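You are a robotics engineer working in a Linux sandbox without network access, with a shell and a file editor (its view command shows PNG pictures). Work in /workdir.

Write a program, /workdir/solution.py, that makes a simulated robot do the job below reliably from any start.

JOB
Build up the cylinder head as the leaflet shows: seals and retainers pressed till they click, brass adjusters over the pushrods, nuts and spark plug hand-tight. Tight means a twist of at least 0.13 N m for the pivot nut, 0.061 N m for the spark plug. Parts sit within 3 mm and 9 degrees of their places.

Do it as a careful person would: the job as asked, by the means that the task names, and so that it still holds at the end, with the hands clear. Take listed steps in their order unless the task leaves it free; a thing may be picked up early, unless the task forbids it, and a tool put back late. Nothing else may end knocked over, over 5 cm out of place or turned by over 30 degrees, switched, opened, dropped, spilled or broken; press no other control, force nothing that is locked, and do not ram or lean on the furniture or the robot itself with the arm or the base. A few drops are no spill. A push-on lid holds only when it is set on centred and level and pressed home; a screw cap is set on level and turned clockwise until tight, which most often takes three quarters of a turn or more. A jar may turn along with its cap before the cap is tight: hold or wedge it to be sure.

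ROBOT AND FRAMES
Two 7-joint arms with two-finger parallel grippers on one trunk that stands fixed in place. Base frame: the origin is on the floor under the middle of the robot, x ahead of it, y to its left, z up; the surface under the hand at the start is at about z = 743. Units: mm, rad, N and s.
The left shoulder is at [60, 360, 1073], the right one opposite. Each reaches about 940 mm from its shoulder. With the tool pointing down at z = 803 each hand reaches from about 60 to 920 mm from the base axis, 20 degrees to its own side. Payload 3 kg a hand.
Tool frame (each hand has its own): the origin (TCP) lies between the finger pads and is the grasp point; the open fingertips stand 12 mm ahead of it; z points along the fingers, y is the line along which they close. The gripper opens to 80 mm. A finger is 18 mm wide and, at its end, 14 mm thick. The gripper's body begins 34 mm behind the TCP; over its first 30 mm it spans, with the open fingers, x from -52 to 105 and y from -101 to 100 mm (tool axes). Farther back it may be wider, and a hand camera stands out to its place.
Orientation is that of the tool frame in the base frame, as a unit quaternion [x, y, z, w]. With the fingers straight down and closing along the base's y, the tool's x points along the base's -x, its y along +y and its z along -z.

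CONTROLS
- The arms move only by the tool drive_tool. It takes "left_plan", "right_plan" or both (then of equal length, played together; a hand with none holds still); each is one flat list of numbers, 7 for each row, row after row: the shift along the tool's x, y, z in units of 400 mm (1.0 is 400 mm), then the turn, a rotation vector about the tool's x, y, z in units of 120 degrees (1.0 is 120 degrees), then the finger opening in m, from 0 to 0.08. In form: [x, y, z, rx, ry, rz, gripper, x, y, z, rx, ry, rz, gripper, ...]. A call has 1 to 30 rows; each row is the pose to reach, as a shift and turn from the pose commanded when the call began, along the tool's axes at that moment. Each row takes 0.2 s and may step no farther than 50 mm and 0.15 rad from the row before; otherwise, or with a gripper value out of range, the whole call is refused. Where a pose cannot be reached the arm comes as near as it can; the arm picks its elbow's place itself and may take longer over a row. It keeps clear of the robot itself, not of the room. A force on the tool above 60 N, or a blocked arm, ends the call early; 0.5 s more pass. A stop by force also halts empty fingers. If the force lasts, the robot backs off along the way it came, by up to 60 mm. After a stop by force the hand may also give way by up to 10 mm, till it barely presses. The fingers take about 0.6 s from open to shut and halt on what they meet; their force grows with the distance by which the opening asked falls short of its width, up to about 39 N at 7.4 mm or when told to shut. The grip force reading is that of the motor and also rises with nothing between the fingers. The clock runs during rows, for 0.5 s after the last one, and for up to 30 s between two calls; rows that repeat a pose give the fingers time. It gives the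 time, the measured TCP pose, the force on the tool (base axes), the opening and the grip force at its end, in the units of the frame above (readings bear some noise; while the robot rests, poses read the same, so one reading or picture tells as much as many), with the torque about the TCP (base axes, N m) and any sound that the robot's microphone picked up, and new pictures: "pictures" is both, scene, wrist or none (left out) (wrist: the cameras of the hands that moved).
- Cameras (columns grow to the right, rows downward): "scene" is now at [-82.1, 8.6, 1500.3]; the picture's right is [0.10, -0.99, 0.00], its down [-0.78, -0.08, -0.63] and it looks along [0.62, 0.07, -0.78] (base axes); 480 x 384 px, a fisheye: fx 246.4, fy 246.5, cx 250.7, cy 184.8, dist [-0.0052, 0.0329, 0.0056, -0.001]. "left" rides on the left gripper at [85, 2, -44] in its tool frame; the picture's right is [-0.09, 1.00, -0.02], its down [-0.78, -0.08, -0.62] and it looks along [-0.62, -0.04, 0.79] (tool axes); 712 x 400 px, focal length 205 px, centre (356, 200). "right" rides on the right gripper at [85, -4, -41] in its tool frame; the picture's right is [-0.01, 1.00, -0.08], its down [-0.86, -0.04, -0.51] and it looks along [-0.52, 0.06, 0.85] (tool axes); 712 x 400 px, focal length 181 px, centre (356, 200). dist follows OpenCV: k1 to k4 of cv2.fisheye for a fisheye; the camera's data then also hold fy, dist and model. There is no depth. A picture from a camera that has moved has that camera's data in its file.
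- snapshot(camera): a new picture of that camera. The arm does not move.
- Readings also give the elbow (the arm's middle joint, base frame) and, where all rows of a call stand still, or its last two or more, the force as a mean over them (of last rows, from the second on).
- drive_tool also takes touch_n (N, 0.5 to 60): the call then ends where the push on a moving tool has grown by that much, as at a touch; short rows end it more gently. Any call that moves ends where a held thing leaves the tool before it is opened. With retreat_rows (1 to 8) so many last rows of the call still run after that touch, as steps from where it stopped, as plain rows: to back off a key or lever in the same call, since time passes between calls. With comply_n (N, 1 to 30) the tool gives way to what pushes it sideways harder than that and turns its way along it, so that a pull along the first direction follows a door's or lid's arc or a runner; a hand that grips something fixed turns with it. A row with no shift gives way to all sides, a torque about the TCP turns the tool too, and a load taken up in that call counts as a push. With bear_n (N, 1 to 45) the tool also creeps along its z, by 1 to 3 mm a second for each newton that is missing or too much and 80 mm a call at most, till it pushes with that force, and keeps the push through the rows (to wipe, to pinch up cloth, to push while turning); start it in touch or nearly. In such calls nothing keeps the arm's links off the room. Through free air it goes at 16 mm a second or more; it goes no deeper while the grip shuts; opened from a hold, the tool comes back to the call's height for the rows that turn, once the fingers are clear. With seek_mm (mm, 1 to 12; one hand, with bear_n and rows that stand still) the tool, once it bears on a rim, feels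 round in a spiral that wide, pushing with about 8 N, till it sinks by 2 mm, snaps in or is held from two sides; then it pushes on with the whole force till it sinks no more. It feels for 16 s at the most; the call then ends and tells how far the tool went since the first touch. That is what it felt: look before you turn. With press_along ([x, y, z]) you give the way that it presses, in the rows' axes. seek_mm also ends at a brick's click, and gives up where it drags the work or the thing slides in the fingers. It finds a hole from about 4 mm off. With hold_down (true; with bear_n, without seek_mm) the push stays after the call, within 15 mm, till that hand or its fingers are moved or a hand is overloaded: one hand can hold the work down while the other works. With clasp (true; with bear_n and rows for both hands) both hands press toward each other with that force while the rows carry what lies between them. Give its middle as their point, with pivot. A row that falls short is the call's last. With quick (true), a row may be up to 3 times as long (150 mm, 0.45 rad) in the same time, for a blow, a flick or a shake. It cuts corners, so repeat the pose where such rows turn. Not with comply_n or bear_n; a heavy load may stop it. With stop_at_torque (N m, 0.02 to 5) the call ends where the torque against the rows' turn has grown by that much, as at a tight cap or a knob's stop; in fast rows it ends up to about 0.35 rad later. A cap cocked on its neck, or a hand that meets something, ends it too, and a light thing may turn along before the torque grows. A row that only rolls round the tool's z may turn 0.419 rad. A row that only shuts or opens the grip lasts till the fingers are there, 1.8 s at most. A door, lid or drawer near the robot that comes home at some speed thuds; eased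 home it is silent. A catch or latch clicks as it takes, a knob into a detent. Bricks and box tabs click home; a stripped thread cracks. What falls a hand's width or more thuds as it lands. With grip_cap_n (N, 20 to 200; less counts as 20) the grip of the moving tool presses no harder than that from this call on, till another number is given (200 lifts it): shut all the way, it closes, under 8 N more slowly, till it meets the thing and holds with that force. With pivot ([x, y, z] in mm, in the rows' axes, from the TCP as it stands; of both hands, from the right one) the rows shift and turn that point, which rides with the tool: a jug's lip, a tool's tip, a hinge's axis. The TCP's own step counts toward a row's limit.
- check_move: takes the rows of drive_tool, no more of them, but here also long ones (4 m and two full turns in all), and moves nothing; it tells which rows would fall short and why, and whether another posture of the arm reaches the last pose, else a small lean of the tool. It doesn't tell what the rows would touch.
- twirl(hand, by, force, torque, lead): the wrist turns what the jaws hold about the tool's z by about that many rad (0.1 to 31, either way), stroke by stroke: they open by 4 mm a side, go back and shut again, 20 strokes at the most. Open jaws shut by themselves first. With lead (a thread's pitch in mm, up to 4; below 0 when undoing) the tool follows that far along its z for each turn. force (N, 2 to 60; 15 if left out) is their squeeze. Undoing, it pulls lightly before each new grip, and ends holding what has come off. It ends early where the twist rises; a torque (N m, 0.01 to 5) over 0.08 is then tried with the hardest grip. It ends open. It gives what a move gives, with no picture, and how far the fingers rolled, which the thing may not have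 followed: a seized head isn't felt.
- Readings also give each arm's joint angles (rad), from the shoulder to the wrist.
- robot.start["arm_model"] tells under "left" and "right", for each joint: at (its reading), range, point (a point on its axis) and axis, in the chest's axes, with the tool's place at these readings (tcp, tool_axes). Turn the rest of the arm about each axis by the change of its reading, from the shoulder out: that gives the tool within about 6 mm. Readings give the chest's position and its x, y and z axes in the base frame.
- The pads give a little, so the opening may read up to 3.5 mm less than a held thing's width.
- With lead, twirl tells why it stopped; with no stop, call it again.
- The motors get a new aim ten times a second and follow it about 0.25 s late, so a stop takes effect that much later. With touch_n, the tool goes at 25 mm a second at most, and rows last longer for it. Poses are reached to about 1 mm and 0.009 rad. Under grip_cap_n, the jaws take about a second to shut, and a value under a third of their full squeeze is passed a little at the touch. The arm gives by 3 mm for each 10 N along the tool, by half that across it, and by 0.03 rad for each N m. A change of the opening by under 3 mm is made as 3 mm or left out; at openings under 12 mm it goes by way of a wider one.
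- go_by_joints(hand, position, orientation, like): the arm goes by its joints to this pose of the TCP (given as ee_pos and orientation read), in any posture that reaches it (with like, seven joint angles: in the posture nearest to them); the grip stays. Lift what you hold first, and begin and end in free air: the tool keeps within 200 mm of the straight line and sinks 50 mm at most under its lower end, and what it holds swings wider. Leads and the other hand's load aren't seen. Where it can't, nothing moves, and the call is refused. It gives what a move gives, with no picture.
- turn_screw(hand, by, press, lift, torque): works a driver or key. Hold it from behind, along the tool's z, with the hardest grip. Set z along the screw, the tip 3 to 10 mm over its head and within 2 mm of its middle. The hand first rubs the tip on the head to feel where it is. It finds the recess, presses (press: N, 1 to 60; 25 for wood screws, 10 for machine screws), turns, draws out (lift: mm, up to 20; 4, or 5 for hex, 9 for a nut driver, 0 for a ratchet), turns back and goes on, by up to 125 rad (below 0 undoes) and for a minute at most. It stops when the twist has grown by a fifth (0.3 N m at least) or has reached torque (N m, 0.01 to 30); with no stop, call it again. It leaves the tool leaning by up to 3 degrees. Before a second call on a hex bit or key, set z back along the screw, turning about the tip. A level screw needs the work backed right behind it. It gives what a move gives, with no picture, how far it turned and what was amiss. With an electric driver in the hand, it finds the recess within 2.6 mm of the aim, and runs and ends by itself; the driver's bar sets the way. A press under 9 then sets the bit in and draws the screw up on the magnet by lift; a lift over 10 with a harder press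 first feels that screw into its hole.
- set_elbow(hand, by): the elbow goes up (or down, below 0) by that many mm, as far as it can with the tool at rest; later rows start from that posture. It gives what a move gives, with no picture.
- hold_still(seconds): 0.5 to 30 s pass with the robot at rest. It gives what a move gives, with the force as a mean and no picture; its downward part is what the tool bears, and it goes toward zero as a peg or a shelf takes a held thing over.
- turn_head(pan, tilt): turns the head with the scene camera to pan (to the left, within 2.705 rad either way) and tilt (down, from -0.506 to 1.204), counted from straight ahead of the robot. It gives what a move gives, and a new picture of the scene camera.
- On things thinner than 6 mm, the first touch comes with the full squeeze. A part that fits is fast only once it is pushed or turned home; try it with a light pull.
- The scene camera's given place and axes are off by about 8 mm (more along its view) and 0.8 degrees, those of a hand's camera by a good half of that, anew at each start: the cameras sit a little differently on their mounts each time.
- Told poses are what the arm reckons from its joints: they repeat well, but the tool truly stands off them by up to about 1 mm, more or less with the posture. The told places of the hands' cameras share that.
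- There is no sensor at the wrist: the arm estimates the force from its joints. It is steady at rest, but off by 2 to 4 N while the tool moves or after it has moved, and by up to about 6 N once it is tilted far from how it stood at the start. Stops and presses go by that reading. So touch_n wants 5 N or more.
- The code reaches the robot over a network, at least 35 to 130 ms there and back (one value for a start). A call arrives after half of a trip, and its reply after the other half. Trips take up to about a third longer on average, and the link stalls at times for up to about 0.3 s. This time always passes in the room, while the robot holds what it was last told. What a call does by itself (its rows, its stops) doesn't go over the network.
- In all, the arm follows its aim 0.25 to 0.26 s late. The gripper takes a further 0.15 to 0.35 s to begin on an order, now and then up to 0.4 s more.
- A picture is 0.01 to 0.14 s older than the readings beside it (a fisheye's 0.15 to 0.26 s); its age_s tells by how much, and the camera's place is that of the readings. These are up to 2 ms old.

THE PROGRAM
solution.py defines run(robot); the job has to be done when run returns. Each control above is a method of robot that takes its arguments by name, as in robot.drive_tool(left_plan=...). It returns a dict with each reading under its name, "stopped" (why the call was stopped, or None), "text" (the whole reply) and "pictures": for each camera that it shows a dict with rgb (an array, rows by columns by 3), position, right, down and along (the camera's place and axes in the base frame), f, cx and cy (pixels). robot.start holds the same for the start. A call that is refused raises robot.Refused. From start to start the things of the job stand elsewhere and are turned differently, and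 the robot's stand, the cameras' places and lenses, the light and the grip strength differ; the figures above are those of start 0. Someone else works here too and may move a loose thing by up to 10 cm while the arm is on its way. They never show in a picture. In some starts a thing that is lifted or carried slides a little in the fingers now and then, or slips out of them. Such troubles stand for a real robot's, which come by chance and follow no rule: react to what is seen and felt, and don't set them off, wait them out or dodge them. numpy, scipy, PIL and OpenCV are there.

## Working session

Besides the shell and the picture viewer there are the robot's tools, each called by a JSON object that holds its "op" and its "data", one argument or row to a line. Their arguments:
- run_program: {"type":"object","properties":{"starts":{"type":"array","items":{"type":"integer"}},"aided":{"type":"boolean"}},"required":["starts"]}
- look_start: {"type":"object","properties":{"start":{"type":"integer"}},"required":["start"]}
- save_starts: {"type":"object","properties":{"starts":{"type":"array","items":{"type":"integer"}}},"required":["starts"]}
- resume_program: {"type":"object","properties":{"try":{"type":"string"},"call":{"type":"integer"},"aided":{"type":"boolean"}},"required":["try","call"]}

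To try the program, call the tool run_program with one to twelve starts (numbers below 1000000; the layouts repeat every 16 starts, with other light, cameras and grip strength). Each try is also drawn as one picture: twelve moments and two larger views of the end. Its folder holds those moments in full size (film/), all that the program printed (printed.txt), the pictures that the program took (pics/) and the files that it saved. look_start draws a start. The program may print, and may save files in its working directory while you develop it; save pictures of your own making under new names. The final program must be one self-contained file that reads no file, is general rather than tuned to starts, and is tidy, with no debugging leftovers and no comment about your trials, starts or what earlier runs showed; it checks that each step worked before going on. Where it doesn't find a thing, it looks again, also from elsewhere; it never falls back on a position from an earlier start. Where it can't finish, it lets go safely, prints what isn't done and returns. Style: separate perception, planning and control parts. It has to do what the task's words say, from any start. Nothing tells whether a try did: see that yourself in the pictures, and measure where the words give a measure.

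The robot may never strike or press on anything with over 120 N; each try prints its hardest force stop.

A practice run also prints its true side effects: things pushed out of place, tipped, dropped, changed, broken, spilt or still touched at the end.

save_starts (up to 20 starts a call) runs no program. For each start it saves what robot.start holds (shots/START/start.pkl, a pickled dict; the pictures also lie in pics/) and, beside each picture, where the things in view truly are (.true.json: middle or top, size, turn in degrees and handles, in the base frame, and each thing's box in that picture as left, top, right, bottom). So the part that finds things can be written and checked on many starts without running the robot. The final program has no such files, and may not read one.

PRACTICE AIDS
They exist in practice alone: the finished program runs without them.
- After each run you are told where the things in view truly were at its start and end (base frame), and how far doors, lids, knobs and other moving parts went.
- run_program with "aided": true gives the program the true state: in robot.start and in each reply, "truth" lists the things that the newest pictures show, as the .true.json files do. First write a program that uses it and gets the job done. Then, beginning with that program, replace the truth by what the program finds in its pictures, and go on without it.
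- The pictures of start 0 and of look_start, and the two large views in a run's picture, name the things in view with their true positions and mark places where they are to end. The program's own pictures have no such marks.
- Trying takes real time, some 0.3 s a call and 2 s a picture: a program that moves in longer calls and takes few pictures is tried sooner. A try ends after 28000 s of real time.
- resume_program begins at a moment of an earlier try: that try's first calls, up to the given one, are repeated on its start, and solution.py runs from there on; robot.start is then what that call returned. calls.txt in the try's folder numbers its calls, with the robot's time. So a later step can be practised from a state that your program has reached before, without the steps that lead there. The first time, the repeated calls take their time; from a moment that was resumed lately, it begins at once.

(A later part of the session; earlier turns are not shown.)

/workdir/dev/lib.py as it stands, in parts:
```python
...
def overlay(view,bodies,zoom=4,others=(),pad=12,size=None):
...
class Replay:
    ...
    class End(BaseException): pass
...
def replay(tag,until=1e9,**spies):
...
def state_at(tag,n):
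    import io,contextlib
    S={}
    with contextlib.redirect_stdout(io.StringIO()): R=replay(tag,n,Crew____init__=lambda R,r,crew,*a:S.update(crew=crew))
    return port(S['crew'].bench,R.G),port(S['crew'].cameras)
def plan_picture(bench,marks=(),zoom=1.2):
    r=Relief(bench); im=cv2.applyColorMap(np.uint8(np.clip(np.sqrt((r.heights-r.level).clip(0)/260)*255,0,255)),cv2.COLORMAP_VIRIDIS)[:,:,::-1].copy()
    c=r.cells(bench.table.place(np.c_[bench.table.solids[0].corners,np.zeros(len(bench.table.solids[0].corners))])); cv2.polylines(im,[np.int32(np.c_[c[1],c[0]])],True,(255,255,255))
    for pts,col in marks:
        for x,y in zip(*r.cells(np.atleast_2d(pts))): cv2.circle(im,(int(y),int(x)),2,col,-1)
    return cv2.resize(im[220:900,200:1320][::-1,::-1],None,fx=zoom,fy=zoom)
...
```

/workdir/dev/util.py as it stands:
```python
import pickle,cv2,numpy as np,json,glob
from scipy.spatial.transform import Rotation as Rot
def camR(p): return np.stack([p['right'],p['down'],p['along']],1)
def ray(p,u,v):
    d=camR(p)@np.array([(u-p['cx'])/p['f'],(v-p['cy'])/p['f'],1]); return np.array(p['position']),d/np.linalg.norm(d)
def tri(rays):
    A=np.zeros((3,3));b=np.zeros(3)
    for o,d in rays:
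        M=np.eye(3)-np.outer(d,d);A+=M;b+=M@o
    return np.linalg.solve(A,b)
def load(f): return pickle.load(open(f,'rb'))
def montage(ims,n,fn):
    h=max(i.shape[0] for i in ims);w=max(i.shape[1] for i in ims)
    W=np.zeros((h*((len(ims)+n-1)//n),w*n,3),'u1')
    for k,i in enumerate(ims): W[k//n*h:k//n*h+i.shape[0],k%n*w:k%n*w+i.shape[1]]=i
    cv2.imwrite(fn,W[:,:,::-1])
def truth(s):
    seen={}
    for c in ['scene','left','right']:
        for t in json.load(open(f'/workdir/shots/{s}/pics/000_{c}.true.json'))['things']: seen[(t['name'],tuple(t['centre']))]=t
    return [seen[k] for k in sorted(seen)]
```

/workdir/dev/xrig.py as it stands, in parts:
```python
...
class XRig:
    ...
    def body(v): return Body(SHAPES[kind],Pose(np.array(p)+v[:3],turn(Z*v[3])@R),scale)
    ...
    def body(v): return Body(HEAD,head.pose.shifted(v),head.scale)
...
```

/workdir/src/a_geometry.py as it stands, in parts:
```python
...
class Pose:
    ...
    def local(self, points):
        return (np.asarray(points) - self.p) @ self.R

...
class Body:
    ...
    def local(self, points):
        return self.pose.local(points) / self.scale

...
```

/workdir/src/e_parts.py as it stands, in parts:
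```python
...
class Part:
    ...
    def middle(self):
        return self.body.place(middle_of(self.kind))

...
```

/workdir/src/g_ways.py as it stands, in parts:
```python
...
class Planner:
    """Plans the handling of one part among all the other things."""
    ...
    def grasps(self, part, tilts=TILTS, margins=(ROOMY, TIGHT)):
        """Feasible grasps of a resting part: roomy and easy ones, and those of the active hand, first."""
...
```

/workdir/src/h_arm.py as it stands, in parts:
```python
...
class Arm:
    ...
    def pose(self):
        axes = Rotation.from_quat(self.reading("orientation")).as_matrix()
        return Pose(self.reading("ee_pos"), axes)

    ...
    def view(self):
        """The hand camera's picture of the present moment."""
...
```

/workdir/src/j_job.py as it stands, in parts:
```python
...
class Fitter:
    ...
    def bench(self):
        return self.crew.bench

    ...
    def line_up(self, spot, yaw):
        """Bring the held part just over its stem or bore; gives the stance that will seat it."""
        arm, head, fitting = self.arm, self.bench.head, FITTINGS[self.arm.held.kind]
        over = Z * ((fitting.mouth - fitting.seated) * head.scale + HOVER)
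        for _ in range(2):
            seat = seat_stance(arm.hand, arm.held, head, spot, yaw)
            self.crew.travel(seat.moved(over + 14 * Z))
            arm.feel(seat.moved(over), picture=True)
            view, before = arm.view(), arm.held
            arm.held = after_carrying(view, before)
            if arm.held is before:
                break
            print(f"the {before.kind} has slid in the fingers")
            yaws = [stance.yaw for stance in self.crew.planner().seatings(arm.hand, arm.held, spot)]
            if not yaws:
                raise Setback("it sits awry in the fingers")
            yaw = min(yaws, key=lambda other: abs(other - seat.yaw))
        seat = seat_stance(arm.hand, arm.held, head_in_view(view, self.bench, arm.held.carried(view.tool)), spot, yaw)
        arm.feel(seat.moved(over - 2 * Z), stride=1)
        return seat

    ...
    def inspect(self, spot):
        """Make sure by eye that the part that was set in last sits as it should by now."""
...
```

```bash
cd /workdir && cat src/c_fit.py; sed -n 1,242p src/a_geometry.py
```

```text
# ======================================================================================
# Perception: cameras and edge fitting
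# ======================================================================================


class View:
    """A hand camera's picture. fix is the shared, estimated error of the camera's mount."""

    def __init__(self, hand, picture, mount, fix, opening):
        self.hand, self.fix, self.opening = hand, fix, opening
        self.told = told_camera(picture)
        self.tool = self.told @ mount.inverse()
        self.f = picture["f"]
        self.centre = np.array([picture["cx"], picture["cy"]]) - 0.5
        self.rgb = np.ascontiguousarray(picture["rgb"])
        self.size = np.array(self.rgb.shape[1::-1])
        self.tone = cv2.GaussianBlur(np.sqrt(self.rgb.astype(np.float32) + 10), (0, 0), 0.6)

    def camera(self, fix=None):
        fix = self.fix if fix is None else fix
        return self.told @ Pose(fix[:3], turn(fix[3:]))

    def project(self, points, fix=None):
        q = self.camera(fix).local(points)
        return q[..., :2] / np.maximum(q[..., 2:], 1.0) * self.f + self.centre

    def rays(self, pixels):
        flat = (np.asarray(pixels, float) - self.centre) / self.f
        return np.concatenate([flat, np.ones_like(flat[..., :1])], -1) @ self.camera().R.T

    def on_level(self, pixels, z):
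        eye, rays = self.camera().p, self.rays(pixels)
        return eye + rays * (z - eye[2]) / np.minimum(rays[..., 2:], -1e-3)

    def render(self, bodies, grow=0):
        """Per pixel, the index in PAINTS of the model surface that shows there; 0 for none."""
        canvas, camera = np.zeros(self.rgb.shape[:2], np.uint8), self.camera()
        pieces = [(camera.local(b.place(s.hull)), s.paint) for b in bodies for s in b.solids]
        for points, paint in sorted(pieces, key=lambda piece: -norm(piece[0].mean(0))):
            points = points[points[:, 2] > 8]
            if len(points) > 2:
                pixels = (points[:, :2] / points[:, 2:] * self.f + self.centre) * 8
                rim = cv2.convexHull(pixels.round().astype(np.int32))
                cv2.fillConvexPoly(canvas, rim, PAINTS.index(paint), shift=3)
        return cv2.dilate(canvas, np.ones((2 * grow + 1,) * 2, np.uint8))

    @cached_property
    def free(self):
        """Mask of the pixels in which the hand itself does not show."""
        hand = self.render([Body(hand_screen(self.opening), self.tool)], 5)
        return np.pad(hand[1:-1, 1:-1] == 0, 1)

    def light(self):
        """Logarithms of red, green and blue, so that shade only adds a constant."""
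        return cv2.split(np.log(cv2.GaussianBlur(self.rgb.astype(np.float32), (0, 0), 0.7) + 6))

    @cached_property
    def edges(self):
        """How clear an edge each pixel lies on, in percent, for eight directions across the edge."""
        dx, dy = (cv2.Sobel(self.tone, -1, *order, scale=1 / 8) for order in ((1, 0), (0, 1)))
        xx, xy, yy = (dx * dx).sum(2), (dx * dy).sum(2), (dy * dy).sum(2)
        maps = []
        for angle in np.arange(8) * np.pi / 8:
            c, s = float(np.cos(angle)), float(np.sin(angle))
            power = c * c * xx + 2 * c * s * xy + s * s * yy
            clear = cv2.GaussianBlur((power / (xx + yy + 0.08)) ** 2, (0, 0), 0.7)
            maps.append(np.int8(np.rint(100 * (clear - cv2.blur(clear, (13, 13))))))
        return np.pad(np.array(maps)[:, 1:-1, 1:-1], ((0, 0), (1, 1), (1, 1)))

    def sees(self, points, others=(), border=4):
        """Which points lie in the picture, hidden neither by the hand nor by other bodies."""
        pixels, eye = self.project(points), self.camera().p
        seen = ((pixels > border) & (pixels < self.size - 1 - border)).all(1)
        for body in [Body(hand_screen(self.opening), self.tool), *others]:
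            seen &= ~body.hides(eye, points, -0.7)
        return seen


def told_camera(picture):
    axes = np.stack([picture["right"], picture["down"], picture["along"]], 1)
    return Pose(picture["position"], Rotation.from_matrix(axes).as_matrix())


def sample(image, pixels):
    """Bilinear values of an image at an array of pixel positions."""
    flat = pixels.reshape(-1, 2).astype(np.float32)
    padded = np.resize(flat, (len(flat) // 512 + 1, 512, 2))
    values = cv2.remap(image, padded, None, cv2.INTER_LINEAR, borderMode=cv2.BORDER_REPLICATE)
    values = values.reshape(-1, *image.shape[2:])[:len(flat)]
    return values.reshape(*pixels.shape[:-1], *image.shape[2:])


class Trace:
    """The edges of one body in one view, with the picture's contrast across each."""

    CLEAR_EDGE = 0.45

    def __init__(self, view, body, reach, others=()):
        self.view = view
        eye = view.camera().p
        step = max(2.0, reach / 2) * norm(eye - body.pose.p) / view.f
        points, tangents = body.outline(eye, max(step, 0.9))
        world = body.place(points)
        seen = view.sees(world, others) if others is not None else np.ones(len(world), bool)
        self.points, self.shown = points[seen], seen.mean()
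        self.pixels = view.project(world[seen])
        along = unit(view.project(body.place(self.points + 0.1 * tangents[seen])) - self.pixels)
        self.normals = along[:, ::-1] * [1, -1]
        self.blur = max(0.5, reach / 6)
        self.offsets = np.arange(-reach - 3 * self.blur, reach + 3.01 * self.blur, self.blur / 2)
        self.contrast = self.peaks = np.zeros((0, len(self.offsets)))
        if seen.any():
            self.measure(along)

    def measure(self, along):
        across = self.pixels[:, None] + self.offsets[:, None] * self.normals[:, None]
        aside = 1.4 * self.blur * along[:, None]
        profile = sum(sample(self.view.tone, across + k * aside) for k in (-1, 0, 1)) / 3
        slope = 4 * norm(ndimage.gaussian_filter1d(profile, 2, 1, order=1, mode="nearest"), axis=2)
        before, after = np.roll(slope, 1, 1), np.roll(slope, -1, 1)
        crest = (slope > before) & (slope >= after)
        crest[:, :4] = crest[:, -4:] = False
        bend = np.minimum(before + after - 2 * slope, -1e-6)
        self.peaks = self.offsets + self.blur / 2 * np.clip((before - after) / (2 * bend), -1, 1)
        self.contrast = slope * crest

    def scores(self, body, moves):
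        """Summed clearness of the picture's edges under the body's, for each adjustment in moves."""
        camera, arms = self.view.camera(), body.place(self.points) - body.pose.p
        effects = [np.tile(axis, (len(arms), 1)) for axis in (X, Y, Z)]
        effects = np.array(effects + [np.cross(Z, arms), arms / body.scale]) @ camera.R
        base, effects = np.float32(camera.local(arms + body.pose.p)), np.float32(effects)
        direction, scores = np.rint(heading(self.normals.T) * 8 / np.pi).astype(int) % 8, []
        for batch in np.array_split(np.float32(moves), len(moves) * len(base) // 100_000 + 1):
            x, y, z = (base[:, i] + batch @ effects[..., i] for i in range(3))
            zoom = np.float32(self.view.f) / np.maximum(z, 1)
            column, row = (np.clip(a * zoom + np.float32(c + 0.5), 0, int(n) - 1).astype(np.int32)
                           for a, c, n in zip((x, y), self.view.centre, self.view.size))
            scores.append(self.view.edges[direction, row, column].sum(1) / 100)
        return np.concatenate(scores)

    def shift(self, body, fix=None):
        moved = self.view.project(body.place(self.points), fix) - self.pixels
        return (moved * self.normals).sum(1)

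    def match(self, shift, spread):
        """Miss and weight of the likeliest picture edge for each model point."""
        near = np.exp(-0.5 * ((self.peaks - shift[:, None]) / spread) ** 2)
        best = np.arange(len(shift)), (self.contrast * near).argmax(1)
        power = self.contrast[best] ** 2
        return self.peaks[best] - shift, near[best] * power / (power + self.CLEAR_EDGE ** 2)


@dataclass
class Fit:
    values: np.ndarray
    sigma: np.ndarray
    support: list
    shown: list


def fit_edges(arrange, prior, reaches=(4, 2), start=None):
    """Find the values with which model edges fall on picture edges.

    arrange(values) lists (view, body, camera fix or None, screening bodies); prior gives
    each value's expected size; reaches are the search widths, in pixels, of the rounds.
    """
    prior = np.asarray(prior, float)
    values = np.zeros(len(prior)) if start is None else np.array(start, float)
    for reach in reaches:
        traces = [Trace(view, body, reach, others) for view, body, _, others in arrange(values)]

        def shifts(v):
            return np.concatenate([t.shift(b, fix) for t, (_, b, fix, _) in zip(traces, arrange(v))])

        base = shifts(values)
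        slopes = np.stack([shifts(values + 1e-3 * d) - base for d in np.diag(prior)], 1) * 1e3
        cuts = np.cumsum([len(t.points) for t in traces])[:-1]
        step = np.zeros(len(prior))
        for spread in np.geomspace(0.7 * reach, max(0.6, 0.2 * reach), 8):
            parts = np.split(base + slopes @ step, cuts)
            matches = [t.match(part, spread) for t, part in zip(traces, parts)]
            miss, weight = (np.concatenate(m) for m in zip(*matches))
            weighted = slopes.T * weight / spread ** 2
            stiffness = weighted @ slopes + np.eye(len(prior))
            step += np.linalg.solve(stiffness, weighted @ miss - values / prior - step)
        values = values + step * prior
    sigma = np.sqrt(np.diag(np.linalg.inv(stiffness))) * prior
    support = [w.mean() if len(w) else 0.0 for _, w in matches]
    return Fit(values, sigma, support, [t.shown for t in traces])


def adjusted(body, values):
    """A body shifted by values[:3], turned about z by values[3] and grown by values[4]."""
    shift, (yaw, growth) = values[:3], np.append(values, (0, 0))[3:5]
    return Body(body.solids, body.pose.shifted(shift).turned(Z * yaw), body.scale + growth)


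def span(limit, step):
    return np.arange(-round(limit / step), round(limit / step) + 1) * step


def lattice(xs=(0,), ys=(0,), zs=(0,), yaws=(0,), growths=(0,), axes=None):
    """All combinations of adjustments, with the shifts along the given axes."""
    moves = np.stack(np.meshgrid(xs, ys, zs, yaws, growths), -1).reshape(-1, 5).astype(float)
    moves[:, :3] = moves[:, :3] @ (np.eye(3) if axes is None else axes).T
    return moves


def search_edges(views, body, moves, others=()):
    """The adjusted body whose edges fall best on picture edges, and its score."""
    traces = [Trace(view, body, 6, others) for view in views]
    scores = sum(trace.scores(body, moves) for trace in traces)
    count = sum(len(trace.points) for trace in traces)
    return scores.max() / (count + 10), adjusted(body, moves[scores.argmax()])


def best_scored(results):
    return max(results, key=lambda result: result[0])


import itertools
from collections import Counter
from contextlib import suppress
from dataclasses import dataclass, field, replace
from functools import cache, cached_property

import cv2
import numpy as np
from scipy import ndimage
from scipy.spatial.transform import Rotation

# ======================================================================================
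# Geometry
# ======================================================================================

X, Y, Z = np.eye(3)
DOWN = np.diag([-1.0, 1.0, -1.0])
HANDS = ("left", "right")
rad = np.radians
norm = np.linalg.norm


def turn(vector):
    return cv2.Rodrigues(np.asarray(vector, float))[0]


def turn_vector(matrix):
    return Rotation.from_matrix(matrix).as_rotvec()


def unit(v):
    return v / (norm(v, axis=-1, keepdims=True) + 1e-12)


def wrap(angle, period=2 * np.pi):
    return (angle + period / 2) % period - period / 2


def heading(v):
    return np.arctan2(v[1], v[0])


def shares(length, step):
    return np.linspace(0, 1, int(np.ceil(length / step)) + 1)


def circle(count):
    angles = np.arange(count) * 2 * np.pi / count
    return np.c_[np.cos(angles), np.sin(angles)]


class Pose:
    """A rigid placement: position p and axes R (as columns)."""

    def __init__(self, p=(0, 0, 0), R=None):
        self.p = np.array(p, float)
        self.R = np.eye(3) if R is None else R

    def __matmul__(self, other):
        return Pose(self.p + self.R @ other.p, self.R @ other.R)

    def inverse(self):
        return Pose(-self.R.T @ self.p, self.R.T)

    def apply(self, points):
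        return np.asarray(points) @ self.R.T + self.p

    def local(self, points):
        return (np.asarray(points) - self.p) @ self.R

    def shifted(self, by):
        return Pose(self.p + by, self.R)

    def turned(self, vector):
        return Pose(self.p, turn(vector) @ self.R)

    def at_height(self, z):
        return Pose([self.p[0], self.p[1], z], self.R)

    def toward(self, other, share):
        spin = turn_vector(other.R @ self.R.T)
        return Pose(self.p + share * (other.p - self.p), turn(share * spin) @ self.R)


class Solid:
    """An upright convex piece of a model between the heights z0 and z1.

    edges names what shows in pictures: t(op rim), b(ottom rim), s(ides).
    """

    SKIN = 0.25

    def __init__(self, z0, z1, edges, paint):
        self.z0, self.z1, self.edges, self.paint = z0, z1, edges, paint

    def entry(self, origin, rays, skin=0.0):
        """Ray parameter at which each ray enters the solid shrunk by skin; inf if never."""
        dz = np.where(abs(rays[:, 2]) < 1e-9, 1e-9, rays[:, 2])
        a, b = (self.z0 + skin - origin[2]) / dz, (self.z1 - skin - origin[2]) / dz
        near, far = self.span(origin[:2], rays[:, :2], skin)
        near = np.maximum(near, np.minimum(a, b))
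        far = np.minimum(far, np.maximum(a, b))
        return np.where((near < far) & (far > 0), near, np.inf)

    def distance(self, points):
        side = self.side_distance(points[:, :2])
        cap = np.maximum(self.z0 - points[:, 2], points[:, 2] - self.z1)
        outside = np.hypot(np.maximum(side, 0), np.maximum(cap, 0))
        return outside + np.minimum(np.maximum(side, cap), 0)

    def shell(self, step):
        """Points on the solid's surface, about step apart."""
        ring = [a + np.outer(shares(norm(b - a), step)[1:], b - a)
                for a, b in zip(self.corners, np.roll(self.corners, -1, 0))]
        ring = np.concatenate(ring)
        across = (a + (b - a) * shares(b - a, step) for a, b in zip(ring.min(0), ring.max(0)))
        cap = np.array(list(itertools.product(*across)))
        cap = cap[self.side_distance(cap) < -step / 3]
        levels = [(ring, self.z0 + k * (self.z1 - self.z0)) for k in shares(self.z1 - self.z0, step)]
        levels += [(cap, self.z0), (cap, self.z1)]
        return np.concatenate([np.c_[xy, np.full(len(xy), z)] for xy, z in levels])

    @cached_property
    def hull(self):
        return self.shell(40)

    def uprights(self, corners, step):
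        count = min(30, max(1, int((self.z1 - self.z0) / step)))
        z = self.z0 + (self.z1 - self.z0) * (np.arange(count) + 0.5) / count
        points = np.array([[x, y, h] for x, y in corners for h in z])
        return points, np.tile(Z, (len(points), 1))


class Round(Solid):
    """A cylinder; rings are radii of further circles on its top, such as a bore."""

    def __init__(self, r, z0, z1, at=(0, 0), rings=(), edges="tbs", paint="metal"):
        super().__init__(z0, z1, edges, paint)
        self.r, self.at, self.rings = r, np.array(at, float), rings
        self.corners = self.at + r * circle(12)

    def span(self, origin, rays, skin):
        o = origin - self.at
        a = (rays * rays).sum(1) + 1e-12
        b = rays @ o
        root = np.sqrt(np.maximum(b * b - a * (o @ o - (self.r - skin) ** 2), 0))
        return (-b - root) / a, (-b + root) / a

    def side_distance(self, xy):
        return norm(xy - self.at, axis=1) - self.r

    def lines(self, eye, step):
        circles = [(r, self.z1) for r in self.rings]
        circles += [(self.r, z) for e, z in (("t", self.z1), ("b", self.z0)) if e in self.edges]
        for r, z in circles:
            cos, sin = circle(4 * max(3, int(1.6 * r / step))).T
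            yield np.c_[self.at + r * np.c_[cos, sin], 0 * cos + z], np.c_[-sin, cos, 0 * cos]
        away = eye[:2] - self.at
        if "s" in self.edges and norm(away) > 2 * self.r:
            a = heading(away) + np.array([-1, 1]) * np.arccos(self.r / norm(away))
            yield self.uprights(self.at + self.r * np.c_[np.cos(a), np.sin(a)], step)


class Prism(Solid):
    """A prism over a convex outline that runs counter-clockwise."""

    def __init__(self, corners, z0, z1, edges="tbs", paint="metal"):
        super().__init__(z0, z1, edges, paint)
        self.corners = np.array(corners, float)
        self.sides = np.roll(self.corners, -1, 0) - self.corners
        self.normals = unit(self.sides[:, ::-1] * [1, -1])
        self.offsets = (self.normals * self.corners).sum(1)

    def span(self, origin, rays, skin):
        rate = rays @ self.normals.T
        rate = np.where(abs(rate) < 1e-9, 1e-9, rate)
        t = (self.offsets - skin - self.normals @ origin) / rate
        return np.where(rate < 0, t, -np.inf).max(1), np.where(rate > 0, t, np.inf).min(1)

    def side_distance(self, xy):
        return (xy @ self.normals.T - self.offsets).max(1)

    def lines(self, eye, step):
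        for e, z in (("t", self.z1), ("b", self.z0)):
            for corner, side in zip(self.corners, self.sides) if e in self.edges else ():
                count = min(24, max(1, int(norm(side) / step)))
                xy = corner + np.outer((np.arange(count) + 0.75) / (count + 0.5), side)
                yield np.c_[xy, np.full(count, z)], np.tile([*unit(side), 0], (count, 1))
        facing = self.normals @ eye[:2] > self.offsets
        if "s" in self.edges and facing.any():
            yield self.uprights(self.corners[facing != np.roll(facing, 1)], step)


def box(x0, x1, y0, y1, z0, z1, **look):
    (x0, x1), (y0, y1) = sorted((x0, x1)), sorted((y0, y1))
    return Prism([(x0, y0), (x1, y0), (x1, y1), (x0, y1)], z0, z1, **look)


def hexagon(flats, z0, z1, at=(0, 0), **look):
    """A hexagonal prism with corners on the x axis and flats facing along y."""
    return Prism(circle(6) * flats / np.sqrt(3) + at, z0, z1, **look)


@dataclass
class Body:
    """Solids, scaled and placed."""

    solids: list
    pose: Pose
    scale: float = 1.0

    def place(self, points):
        return self.pose.apply(np.asarray(points) * self.scale)

    def local(self, points):
        return self.pose.local(points) / self.scale

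    def entries(self, eye, points, skin=0.0):
        """Per solid, the share of the way from eye to each point at which it is met."""
        origin = self.local(eye)
        rays = self.local(points) - origin
        return np.array([s.entry(origin, rays, skin) for s in self.solids])

    def hides(self, eye, points, skin=Solid.SKIN):
        return (self.entries(eye, points, skin) < 1).any(0)

    def distance(self, points):
        local = self.local(points)
        return np.min([s.distance(local) for s in self.solids], 0) * self.scale

    @cached_property
    def hull(self):
        return self.place(np.concatenate([s.hull for s in self.solids]))

    def outline(self, eye, step):
        """Model points and tangents on the edges that the body shows to an eye."""
        lines = [line for s in self.solids for line in s.lines(self.local(eye), step)]
        points, tangents = (np.concatenate(part) for part in zip(*lines))
        shown = ~self.hides(eye, self.place(points))
        return points[shown], tangents[shown]
```

```bash
cd /workdir && for s in 49 53 55 76; do echo "== $s"; ls runs/017_start$s | tr '\n' ' '; echo; head -c 1500 runs/017_start$s/printed.txt; done; cat dev/calls.py dev/r8.py dev/t10.py
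```

```text
== 49
calls.txt film film.png log.pkl pics printed.txt solution.py 
seal: the seal is not where it was; trying again
seal: the seal slipped out of the fingers; trying again
Stopped: the seal could not be fitted
Not done: seal, spring, spring, retainer, retainer, pushrod, pushrod, rocker, rocker, nut, nut, plug
== 53
calls.txt film film.png log.pkl pics printed.txt solution.py 
spring: it is not on the head; trying again
Stopped: the spring could not be fitted
Not done: spring, retainer, retainer, pushrod, pushrod, rocker, rocker, nut, nut, plug
== 55
calls.txt film film.png log.pkl pics printed.txt solution.py 
spring: the spring slipped out of the fingers; trying again
nut: the nut slipped out of the fingers; trying again
Stopped: a nut lies where the hands cannot get at it
Not done: nut, plug
== 76
calls.txt film film.png log.pkl pics printed.txt solution.py 
pushrod: it is not on the head; trying again
pushrod: it did not go in; trying again
pushrod: the pushrod is not where it was; trying again
Stopped: a pushrod lies where the hands cannot get at it
Not done: pushrod, pushrod, rocker, rocker, nut, nut, plug
import sys,glob,pickle,numpy as np
tag=sys.argv[1]; d=sorted(glob.glob(f'/workdir/runs/*_start{tag}' if '_' not in tag else f'/workdir/runs/{tag}'))[-1]
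L=pickle.load(open(d+'/log.pkl','rb')); a,b=(list(map(int,sys.argv[2:]))+[len(L)])[:2]; a%=len(L)
for n in range(a,min(b+1,len(L))):
    name,kw,r=L[n]; h=kw.get('hand') or kw.get('camera') or ('left' if 'left_plan' in kw else 'right')
    o={k:(np.round(v,2).tolist() if not isinstance(v,str) else v) for k,v in kw.items() if 'plan' not in k and k not in('hand','press_along','pictures')}
    if isinstance(r,str): print(n,name,'REFUSED',r[:200]); continue
    if name=='check_move': print(n,name,r['text'][:200]); continue
    if h+'_ee_pos' not in r: print(n,name); continue
    print(n,name[:5],h[0],len(kw.get(h+'_plan',[]))//7,'t%.0f'%r['t'],*r[h+'_ee_pos'],'F',*np.round(r[h+'_ft_force']).astype(int),'op',r[h+'_opening'],'P'*bool(r['pictures']),*[f'{k[:5]}={v}' for k,v in o.items() if k not in('touch_n','force','lead')],str(r['stopped'] or '').split('hand): ')[-1].replace('the force on the tool changed by as much as was asked','TOUCH').split(';')[0][:60],r.get('heard') or '',r.get('fingers rolled',''))
from lib import *
for tag in sys.argv[1:]:
    L=load(rundir(tag)+'/log.pkl')
    for n,(name,kw,r) in enumerate(L):
        if not isinstance(r,str) and 'left the tool' in str(r.get('stopped')):
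            h='left' if 'left_plan' in kw else 'right'; p=L[n-1][2]; P=Pose(p[h+'_ee_pos'],Rotation.from_quat(p[h+'_orientation']).as_matrix())
            row=int(r['stopped'].split('row ')[1].split()[0]); rows=P.apply(np.reshape(kw[h+'_plan'],(-1,7))[:,:3]*400)
            print(tag,n,'row',row,'dt',round(r['t']-p['t'],1),'z',(rows[:row+1,2]-P.p[2]).round(),'at',r[h+'_ee_pos'],'grip',p[h+'_gripper_force'])
            t0=min(p['truth'],key=lambda t:norm(t['centre']-P.p)); print('   was',t0['name'],t0['centre'],t0['yaw'],t0['foot_top_z'])
            for m in range(n,n+2):
                T=[t for t in L[m][2].get('truth',[]) if t['name']==t0['name']]; print('   ',m,L[m][2]['t'],[(t['centre'],t['yaw'],t['foot_top_z']) for t in T])
from lib import *
b,cams=state_at(63,20); rng=np.random.default_rng(1)
spot=Planner(b,cams).free_spots[3]
for kind in ('rocker','seal','spring','nut','pushrod'):
  for axes in rests_of(kind,True)[kind!='pushrod':]:
    part=Part(kind,resting(kind,spot-Z,turn(Z*rng.uniform(0,6))@axes,b.head.scale)); out=[]; t=time.time()
    for i in range(6):
        b.loose.append(part); P=Planner(b,cams,part,'left'); b.loose.pop(); sp=FITTINGS[kind].spots[0]
        if any(P.direct_ways(part,sp)): out.append('direct'); break
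        w=next(P.relay_ways(part,sp),None)
        if not w: out.append('none'); break
        part=come_to_rest(w[0].held.carried(w[1].pose),b.level); out.append((w[0].hand,round(w[0].width),round(np.degrees(w[0].stance.tilt)),round(np.degrees(w[1].tilt)),round(part.body.pose.R[2,2])))
    print(kind,out,round(time.time()-t,1))
```

```bash
cd /workdir/dev && cat > r9.py <<'EOF'
from lib import *
import io,contextlib
tag=sys.argv[1]; ims=[]; until=int(sys.argv[2]) if len(sys.argv)>2 else 1e9
def soh(R,r,view,bench,home):
    G=R.G
    head=G['head_in_view'](view,bench); others=[head]+[p.body for p in bench.fitted[:-1]]; err=head.pose.p-bench.head.pose.p
    s,b=G['refit']([view],G['adjusted'](home.body,np.append(err,0)),(0.4,0.4,1,0.1),(3,1.5),others)
    print(R.n,home.kind,view.hand,view.tool.p.round(),'support %.2f shown %.2f'%(s,G['Trace'](view,b,2,others).shown),'err',err.round(1),None if r is None else (r.middle-home.middle).round(1))
    if r is None: ims.append(overlay(view,[b],others=others,size=380,pad=25))
def search(R,r,*a,**k): print('search',R.n); raise R.End()
R=replay(tag,until,seen_on_head=soh,Crew__search=search)
if ims: cv2.imwrite(f'/workdir/v/i{tag}.png',montage(ims)[:,:,::-1]) if False else None
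import util,inspect; print(inspect.getsource(util.montage))
pickle.dump(ims,open(f'/tmp/ims{tag}.pkl','wb'))
EOF
(python3 r9.py 53 > /tmp/o53 2>&1 &) ; python3 r9.py 76; sleep 3; cat /tmp/o53
```

```text
29 seal left [729.  57. 906.] support 0.70 shown 0.45 err [0.1 0.1 0.8] [ 0.1 -0.4  0.3]
40 seal left [729.  55. 907.] support 0.66 shown 0.45 err [ 0.1 -0.2  0.8] [ 0.  -0.1 -0.3]
52 seal left [725.   9. 906.] support 0.76 shown 0.45 err [ 0.1 -0.4  1.3] [ 0.1 -0.3  0.3]
63 seal left [726.  10. 906.] support 0.69 shown 0.43 err [-0.1 -0.1  0.9] [-0.  -0.  -0.5]
75 spring left [729.  56. 907.] support 0.69 shown 0.74 err [ 0.2 -0.2  0.8] [-0.1  0.1 -0.7]
86 spring left [726.  10. 906.] support 0.78 shown 0.73 err [ 0.2 -0.1  0.9] [-0.2 -0.5 -0.6]
97 retainer left [729.  56. 906.] support 0.75 shown 0.86 err [ 0.1 -0.2  0.7] [ 0.4 -0.   0.5]
111 retainer right [725.   9. 906.] support 0.67 shown 0.87 err [-0.3 -0.1  0. ] [ 0.8 -0.   0.9]
118 retainer right [725.   9. 907.] support 0.66 shown 0.61 err [-0.4  0.1 -0.1] [ 0.5  0.  -0.1]
pushrod: it is not on the head; trying again
search 146
def montage(ims,n,fn):
    h=max(i.shape[0] for i in ims);w=max(i.shape[1] for i in ims)
    W=np.zeros((h*((len(ims)+n-1)//n),w*n,3),'u1')
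    for k,i in enumerate(ims): W[k//n*h:k//n*h+i.shape[0],k%n*w:k%n*w+i.shape[1]]=i
    cv2.imwrite(fn,W[:,:,::-1])

26 seal right [ 671. -107.  899.] support 0.64 shown 0.63 err [ 0.4 -0.4 -0. ] [ 0.6 -0.2  1. ]
38 seal right [ 670. -108.  898.] support 0.68 shown 0.42 err [ 0.4 -0.3  0. ] [ 0.1 -0.1 -0.3]
51 seal right [ 666. -150.  898.] support 0.64 shown 0.42 err [ 0.3 -0.5 -0.1] [0.3 0.  0.3]
65 seal right [ 665. -150.  899.] support 0.75 shown 0.40 err [ 0.4 -0.4  0.2] [ 0.2 -0.1 -0.4]
79 spring left [ 670. -107.  899.] support 0.73 shown 0.74 err [-0.1 -0.2 -0.4] [-0.6  0.2 -0.2]
spring: it is not on the head; trying again
search 111
def montage(ims,n,fn):
    h=max(i.shape[0] for i in ims);w=max(i.shape[1] for i in ims)
    W=np.zeros((h*((len(ims)+n-1)//n),w*n,3),'u1')
    for k,i in enumerate(ims): W[k//n*h:k//n*h+i.shape[0],k%n*w:k%n*w+i.shape[1]]=i
    cv2.imwrite(fn,W[:,:,::-1])
```

```bash
cd /workdir/dev && python3 r8.py 49 55; python3 calls.py 49 40 130 | cut -c1-170 | grep -v check_move | head -70
```

```text
49 60 row 7 dt 1.8 z [12. 35. 47. 47. 47. 47. 59. 83.] at [469.1, -206.0, 802.0] grip 49.0
   was stem seal [471.0, -241.0, 741.0] 69.0 [736.0, 747.0]
    60 140.4 [([471.0, -225.0, 741.0], 74.0, [736.0, 747.0]), ([418.0, 200.0, 741.0], 27.0, [736.0, 747.0])]
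    61 145.8 [([471.0, -225.0, 741.0], 74.0, [736.0, 747.0]), ([418.0, 200.0, 741.0], 27.0, [736.0, 747.0])]
55 67 row 12 dt 2.9 z [ 12.  36.  48.  48.  48.  48.  48.  48.  61.  86. 123. 148. 160.] at [551.7, -13.0, 907.3] grip 52.2
   was valve spring [509.0, 84.0, 752.0] -84.0 [738.0, 765.0]
    67 157.9 [([649.0, -8.0, 749.0], 25.0, [733.0, 764.0]), ([637.0, -41.0, 752.0], -14.0, [738.0, 765.0])]
    68 159.4 [([652.0, -6.0, 748.0], 19.0, [735.0, 762.0]), ([637.0, -41.0, 752.0], -14.0, [738.0, 765.0])]
55 216 row 7 dt 1.8 z [12. 35. 47. 47. 47. 47. 47. 60.] at [550.0, -286.2, 801.3] grip 51.6
   was pivot nut [529.0, -326.0, 744.0] -166.0 [738.0, 751.0]
    216 500.9 [([546.0, -290.0, 745.0], 150.0, [734.0, 756.0]), ([454.0, 142.0, 744.0], 100.0, [738.0, 751.0])]
    217 503.6 [([546.0, -290.0, 745.0], 150.0, [734.0, 756.0])]
40 drive l 8 t103 469.9 -45.3 982.0 F -1 3 0 op 79.9 P   
41 set_e l 0 t104 469.9 -45.3 982.1 F 0 3 0 op 79.9  by=250   
42 snapshot
44 drive l 15 t112 499.5 225.0 803.9 F 1 2 2 op 30.7 P   
45 drive l 6 t114 469.7 223.2 908.0 F -1 2 -1 op 79.8 P   
46 set_e l 0 t115 469.8 223.3 907.9 F -1 2 -1 op 79.8  by=250   
47 snapshot
48 drive l 14 t119 493.8 254.0 907.7 F 1 2 -1 op 79.8 P   
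49 set_e l 0 t120 493.9 254.0 907.6 F 1 2 -1 op 79.8  by=250   
50 snapshot
51 drive l 22 t125 486.6 198.2 907.5 F 1 3 3 op 79.8 P   
52 set_e l 0 t126 486.6 198.3 907.4 F 1 3 3 op 79.8  by=250   
53 snapshot
55 drive l 19 t132 472.0 -244.3 803.6 F 1 1 1 op 31.1 P   
56 set_e l 0 t133 471.9 -244.3 803.8 F 0 1 2 op 31.1  by=250   
57 snapshot
58 drive l 15 t137 469.0 -241.5 753.4 F 2 0 2 op 31.1 P   
59 drive l 2 t139 468.9 -241.5 753.4 F 2 0 2 op 11.5 P   
60 drive l 20 t140 469.1 -206.0 802.0 F -1 1 1 op 0.0  the held thing left the tool  
61 drive l 23 t146 330.0 540.5 1108.9 F 1 1 0 op 0.0    
62 drive r 12 t149 438.3 -207.7 906.7 F 0 -1 0 op 79.9 P   
63 drive r 14 t152 465.1 -236.2 906.6 F 0 1 0 op 79.9 P   
64 drive r 22 t158 452.7 -181.1 907.0 F 2 -2 0 op 79.9 P   
66 drive r 11 t162 471.3 -225.2 803.1 F -1 1 1 op 31.5 P   
67 drive r 14 t165 471.4 -224.6 753.4 F 1 0 1 op 31.5 P   
68 drive r 2 t167 471.3 -224.6 753.4 F 0 0 0 op 11.6 P   
69 drive r 18 t171 468.1 48.0 899.1 F 1 -1 2 op 11.6    
70 drive r 6 t173 468.4 47.6 885.4 F -2 1 1 op 11.6 P   
71 drive r 4 t174 468.6 47.7 882.1 F 2 0 -1 op 11.6    
72 drive r 16 t178 468.7 48.2 842.2 F 3 1 0 op 11.6  TOUCH snap 
73 drive r 2 t180 467.8 47.9 843.6 F 1 1 -2 op 20.6    
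74 drive r 5 t181 468.6 48.3 894.3 F -1 2 -1 op 20.6    
75 drive r 3 t183 469.7 47.8 908.3 F 1 0 0 op 49.6 P   
77 drive r 16 t187 416.9 201.3 799.8 F 1 0 1 op 30.7 P   
78 set_e r 0 t188 416.9 201.5 800.1 F 0 0 -2 op 30.7  by=250   
79 snapshot
80 drive r 14 t192 417.6 201.1 749.6 F 1 1 1 op 30.7 P   
81 drive r 2 t194 417.7 201.7 750.3 F 0 -1 2 op 11.9 P   
82 drive r 22 t199 338.5 19.3 770.2 F 0 0 1 op 11.9    
83 drive r 11 t201 338.4 19.3 749.4 F 0 0 1 op 11.9  TOUCH  
84 drive r 2 t203 338.4 19.3 749.4 F 0 0 1 op 23.0    
85 drive r 4 t204 338.4 19.3 794.4 F -2 -1 -2 op 23.0    
87 drive r 3 t206 338.9 20.1 800.1 F 1 1 -2 op 30.9 P   
88 drive r 14 t210 337.8 18.8 750.3 F 0 0 1 op 30.9 P   
89 drive r 2 t211 337.8 18.8 750.3 F 0 0 1 op 11.9 P   
90 drive r 6 t213 337.9 19.8 770.5 F 0 -1 2 op 11.9    
91 drive r 11 t216 337.5 19.4 750.2 F -1 2 -1 op 11.9  TOUCH  
92 drive r 2 t217 337.5 19.4 750.2 F 0 3 1 op 23.0    
93 drive r 4 t218 337.9 19.5 794.7 F 1 0 0 op 23.0    
95 drive r 3 t220 338.4 19.4 800.2 F -1 0 -2 op 30.9 P   
96 drive r 14 t224 337.2 18.7 750.0 F 1 0 -1 op 30.9 P   
97 drive r 2 t225 337.1 18.7 750.0 F 1 0 -1 op 11.8 P   
98 drive r 8 t227 338.2 19.5 770.0 F -1 2 1 op 11.8    
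99 drive r 11 t230 337.3 19.2 750.1 F 0 1 1 op 11.8  TOUCH  
100 drive r 2 t231 337.3 19.2 750.1 F 0 1 1 op 22.8    
101 drive r 4 t233 337.7 19.1 794.2 F 0 1 -1 op 22.8    
103 drive r 3 t235 338.7 19.0 800.2 F 0 -1 -2 op 30.8 P   
104 drive r 14 t238 337.3 19.5 750.7 F 0 0 1 op 30.8 P   
105 drive r 2 t240 337.3 19.5 750.3 F 0 0 0 op 11.8 P   
106 drive r 7 t242 337.8 19.9 769.7 F -1 -1 1 op 11.8    
107 drive r 11 t244 337.7 19.7 749.6 F 0 0 1 op 11.8  TOUCH  
108 drive r 2 t246 337.7 19.6 749.6 F 0 0 1 op 22.7    
109 drive r 4 t247 337.2 19.5 794.2 F -1 -1 -2 op 22.7    
111 drive r 3 t249 339.9 19.9 800.1 F -1 2 0 op 30.7 P   
112 drive r 14 t253 338.0 19.4 750.7 F -1 -2 2 op 30.7 P   
113 drive r 2 t254 337.9 19.3 750.6 F -1 -1 2 op 11.8 P   
114 drive r 7 t257 337.3 20.0 770.4 F 0 0 1 op 11.8    
115 drive r 11 t259 337.3 19.8 750.5 F 0 0 1 op 11.8  TOUCH  
116 drive r 2 t261 337.3 19.9 750.5 F 0 0 1 op 22.8    
117 drive r 4 t262 337.8 19.7 794.0 F -1 -1 -1 op 22.8    
```

```bash
cd /workdir/dev && python3 calls.py 55 210 | cut -c1-170 | head -40; cat > r10.py <<'EOF'
from lib import *
tag=sys.argv[1]
b,cams=state_at(tag,int(sys.argv[2])); pickle.dump(0,open('/tmp/x','wb'))
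for p in b.loose:
    P=Planner(b,cams,p,'right')
    print(p.kind,p.middle.round(),p.body.pose.R.round(2).tolist(),b.head.local(p.middle).round(),'grasps',len(list(P.grasps(p))))
cv2.imwrite('/workdir/v/p.png',plan_picture(b,[(p.middle,(255,0,0)) for p in b.loose],0.8)[:,:,::-1])
EOF
python3 r10.py 55 10000
```

```text
210 check_move right hand would fall short: row 4, 5, 6, 7 (row 4: joint 2, 7 at its end (1 is at the shoulder); short by 17.0 mm and 1.484 rad; another posture of the ar
211 check_move right hand would fall short: row 4, 5, 6, 7, 8 (row 4: joint 2, 7 at its end (1 is at the shoulder); short by 17.0 mm and 1.484 rad; another posture of the
212 check_move every row is in reach
213 drive r 25 t494 529.5 -326.7 804.2 F -1 -1 1 op 31.6 P   
214 drive r 14 t498 528.9 -326.1 754.7 F -1 0 1 op 31.6 P   
215 drive r 2 t499 529.0 -326.0 754.5 F -1 0 1 op 13.4 P   
216 drive r 20 t501 550.0 -286.2 801.3 F -2 -1 0 op 0.0  the held thing left the tool  
217 drive r 10 t504 520.1 -281.0 908.4 F 0 1 0 op 79.7 P   
218 drive r 14 t507 540.7 -314.4 909.0 F -2 -1 1 op 79.7 P   
219 drive r 22 t512 539.6 -257.7 908.8 F 0 -1 0 op 79.7 P   
220 check_move every row is in reach
221 drive r 19 t518 454.0 141.9 804.3 F -3 -1 -1 op 32.1 P   
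222 drive r 14 t521 454.0 141.8 754.0 F -2 1 0 op 32.1 P   
223 drive r 2 t523 454.2 141.8 754.2 F -1 1 0 op 13.4 P   
224 drive r 20 t527 631.5 -135.8 916.9 F -3 1 0 op 13.4    
225 drive r 6 t529 631.4 -136.3 903.1 F -2 -2 0 op 13.4 P   
226 drive r 3 t530 631.4 -136.5 900.7 F -2 -1 0 op 13.4    
227 drive r 6 t532 631.2 -135.8 893.5 F -3 -2 0 op 13.4  TOUCH  
228 drive r 2 t533 631.2 -135.8 893.5 F -2 -2 0 op 21.4    
229 drive r 2 t534 630.9 -136.0 906.4 F -1 -1 0 op 21.4    
230 drive r 3 t536 631.0 -135.9 906.7 F -1 -1 2 op 50.5 P   
231 drive r 14 t540 630.9 -136.1 922.3 F -1 0 0 op 26.5 P   
232 drive r 9 t542 630.9 -135.9 893.6 F -1 0 0 op 26.5    
233 twirl r 0 t586 631.1 -135.3 892.4 F -1 -1 0 op 24.5  by=12.57 torqu=0.21   12.566
234 drive r 23 t592 630.9 -135.8 893.8 F -2 0 1 op 24.5    
235 drive r 3 t593 630.6 -135.0 893.6 F -1 0 2 op 24.5    
236 twirl r 0 t637 631.3 -135.5 892.4 F 1 -3 2 op 22.3  by=12.57 torqu=0.21   12.566
237 drive r 23 t642 631.2 -135.1 893.2 F -2 0 1 op 22.3    
238 drive r 2 t643 631.0 -135.1 893.2 F -2 -1 1 op 22.3    
239 twirl r 0 t686 631.0 -136.1 891.4 F -2 -2 1 op 22.3  by=12.57 torqu=0.21   12.566
240 drive r 23 t692 631.0 -136.0 891.8 F -2 -2 -1 op 22.3    
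241 drive r 2 t692 630.9 -135.6 891.8 F -2 -1 -1 op 22.3    
242 twirl r 0 t708 631.0 -135.7 891.5 F -2 -3 1 op 22.3  by=12.57 torqu=0.21 the twist at the wrist rose to the torque asked for  1.518
243 twirl r 0 t720 631.1 -135.7 891.5 F -3 0 0 op 22.3  by=1.5 torqu=0.29 the twist at the wrist rose to the torque asked for  0.035
244 drive r 2 t722 630.8 -136.0 906.5 F -1 -1 0 op 22.3    
245 drive r 3 t723 631.0 -135.9 915.9 F -1 0 2 op 50.2 P   
246 drive r 15 t727 328.2 -539.7 1108.7 F -1 0 0 op 50.2    
247 set_e r 0 t728 329.0 -539.4 1108.8 F -2 -1 1 op 50.2  by=250   
plug [ 586. -448.  749.] [[-0.93, -0.0, 0.38], [0.38, -0.0, 0.93], [-0.0, 1.0, 0.0]] [   2. -287.  -73.] grasps 4
nut [ 546. -290.  746.] [[-0.88, -0.0, 0.47], [0.47, -0.0, 0.88], [-0.0, 1.0, 0.0]] [ -60. -140.  -75.] grasps 0
```

View /workdir/v/p.png

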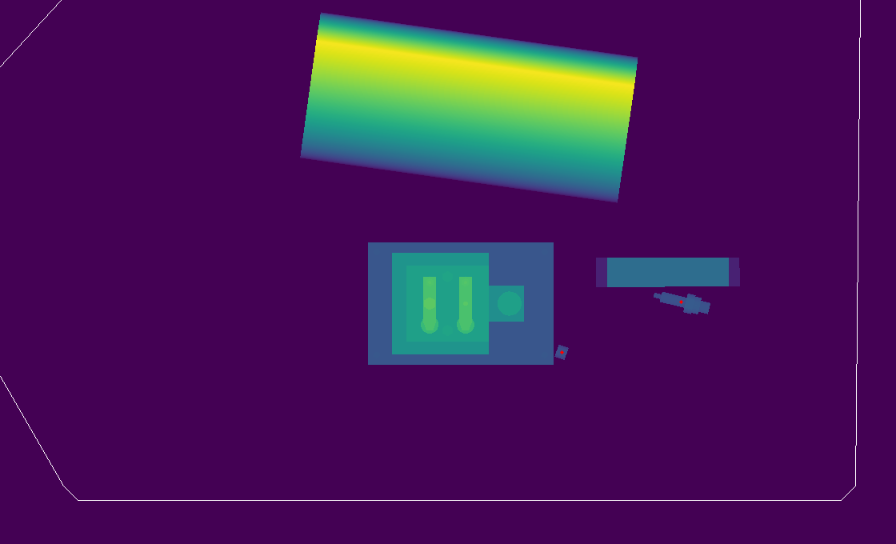

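```bash
cd /workdir/dev && cat rec.py && cat r6.py && ls ../keep | head -30 && du -sh ../runs && df -h /workdir | tail -1 && sed -n 1,30p ../src/d_scene.py
```

```text
import pickle as _pickle, traceback as _tb
class _Rec:
    def __init__(s, robot):
        s.robot=robot; s.Refused=robot.Refused; s.start=robot.start; s.log=[('start',{},s.slim(robot.start))]
    def slim(s, r):
        r=dict(r); r['pictures']={c:{k:v for k,v in p.items() if k!='rgb'} for c,p in (r.get('pictures') or {}).items()}; return r
    def __getattr__(s, name):
        def call(**kw):
            try: r=getattr(s.robot,name)(**kw)
            except s.Refused as e: s.log.append((name,kw,str(e))); raise
            s.log.append((name,kw,s.slim(r))); return r
        return call
_run=run
def run(robot):
    rec=_Rec(robot)
    try: _run(rec)
    except Exception: print(_tb.format_exc()[-900:])
    _pickle.dump(rec.log,open('log.pkl','wb'))
from lib import *
import io,contextlib
out=[]
def slimview(v): return dict(hand=v.hand,picture=dict(position=v.told.p,right=v.told.R[:,0],down=v.told.R[:,1],along=v.told.R[:,2],f=v.f,cx=v.centre[0]+.5,cy=v.centre[1]+.5,rgb=cv2.imencode('.png',v.rgb)[1]),mount=port(v.tool.inverse()@v.told),fix=v.fix.copy(),opening=v.opening)
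def T(R): return R.log[R.n][2].get('truth',[])
S={}
def on_c(R,r,view,held): out.append(dict(what='carry',tag=tag,n=R.n,view=slimview(view),held=port(held,R.G),bench=port(S['crew'].bench,R.G),truth=T(R),grip=S['grip'],heldwidth=S['crew'].arm.held_width))
def on_q(R,r,view,part): S['grip']=dict(view=slimview(view),truth=T(R),part=port(part,R.G))
def on_rise(R,r,crew,picture=False):
    if picture: out.append(dict(what='inspect',tag=tag,n=R.n,view=slimview(crew.arm.view()),bench=port(crew.bench,R.G),truth=T(R))); crew.arm.mounts.pop()
for tag in sys.argv[1:]:
    out=[]
    with contextlib.redirect_stdout(io.StringIO()):
        try: replay(tag,after_carrying=on_c,squeezed=on_q,Crew__rise=on_rise,Crew____init__=lambda R,r,crew,*a:S.update(crew=crew))
        except Exception as e: print(e,file=sys.stderr)
    pickle.dump(out,open(f'/workdir/keep/ev_{tag}.pkl','wb'))
cal0.pkl
cal10.pkl
cal11.pkl
cal12.pkl
cal13.pkl
cal14.pkl
cal18.pkl
cal3.pkl
cal33.pkl
cal38.pkl
cal4.pkl
cal5.pkl
cal7.pkl
cal8.pkl
cal9.pkl
ev_014_start10.pkl
ev_014_start12.pkl
ev_014_start4.pkl
ev_014_start8.pkl
ev_48.pkl
ev_49.pkl
ev_50.pkl
ev_53.pkl
ev_54.pkl
ev_55.pkl
ev_57.pkl
ev_59.pkl
ev_63.pkl
fix0.pkl
fix10.pkl
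1.6G	../runs
/dev/vda        252G  3.3G   78G   4% /
# ======================================================================================
# Perception: the fixed things of the scene
# ======================================================================================

TABLE_GUESS = 743.0
MOUNT_ERROR = (3, 3, 5, 0.006, 0.006, 0.006)
WARMTH = {"table": 0.0, "wood": 1.0, "brass": 0.9, "metal": 0.35, "black": 0.3}


def paint_probes(solids, foot, step, margin=22):
    """Points on and round a model that show from its front, with how reddish each should be."""
    body = Body(solids, Pose())
    rim = np.concatenate([s.corners for s in solids if isinstance(s, Prism)])
    xs, ys = (np.arange(a - margin, b + margin, step) for a, b in zip(rim.min(0), rim.max(0)))
    ground = np.array([(x, y, foot) for x in xs for y in ys])
    eye = np.array([-1500.0, 0.0, 4000.0])
    shares = np.vstack([body.entries(eye, ground), np.ones(len(ground))])
    points = eye + (ground - eye) * shares.min(0)[:, None]
    warmth = np.array([WARMTH[s.paint] for s in solids] + [WARMTH["table"]])[shares.argmin(0)]
    hidden = [body.hides(np.array([-220.0, y, 300.0]), points) for y in (-120, 120)]
    shown = ~np.any(hidden, 0)
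    return points[shown], warmth[shown]


def search_by_paint(views, probes, spots, yaws, count):
    """The count best poses, among a grid of spots and yaws, at which the probes' colours show."""
    points, expected = probes
    score = np.zeros((len(yaws), *spots.shape[:2]))
    for view in views:
        red, green, _ = view.light()
```

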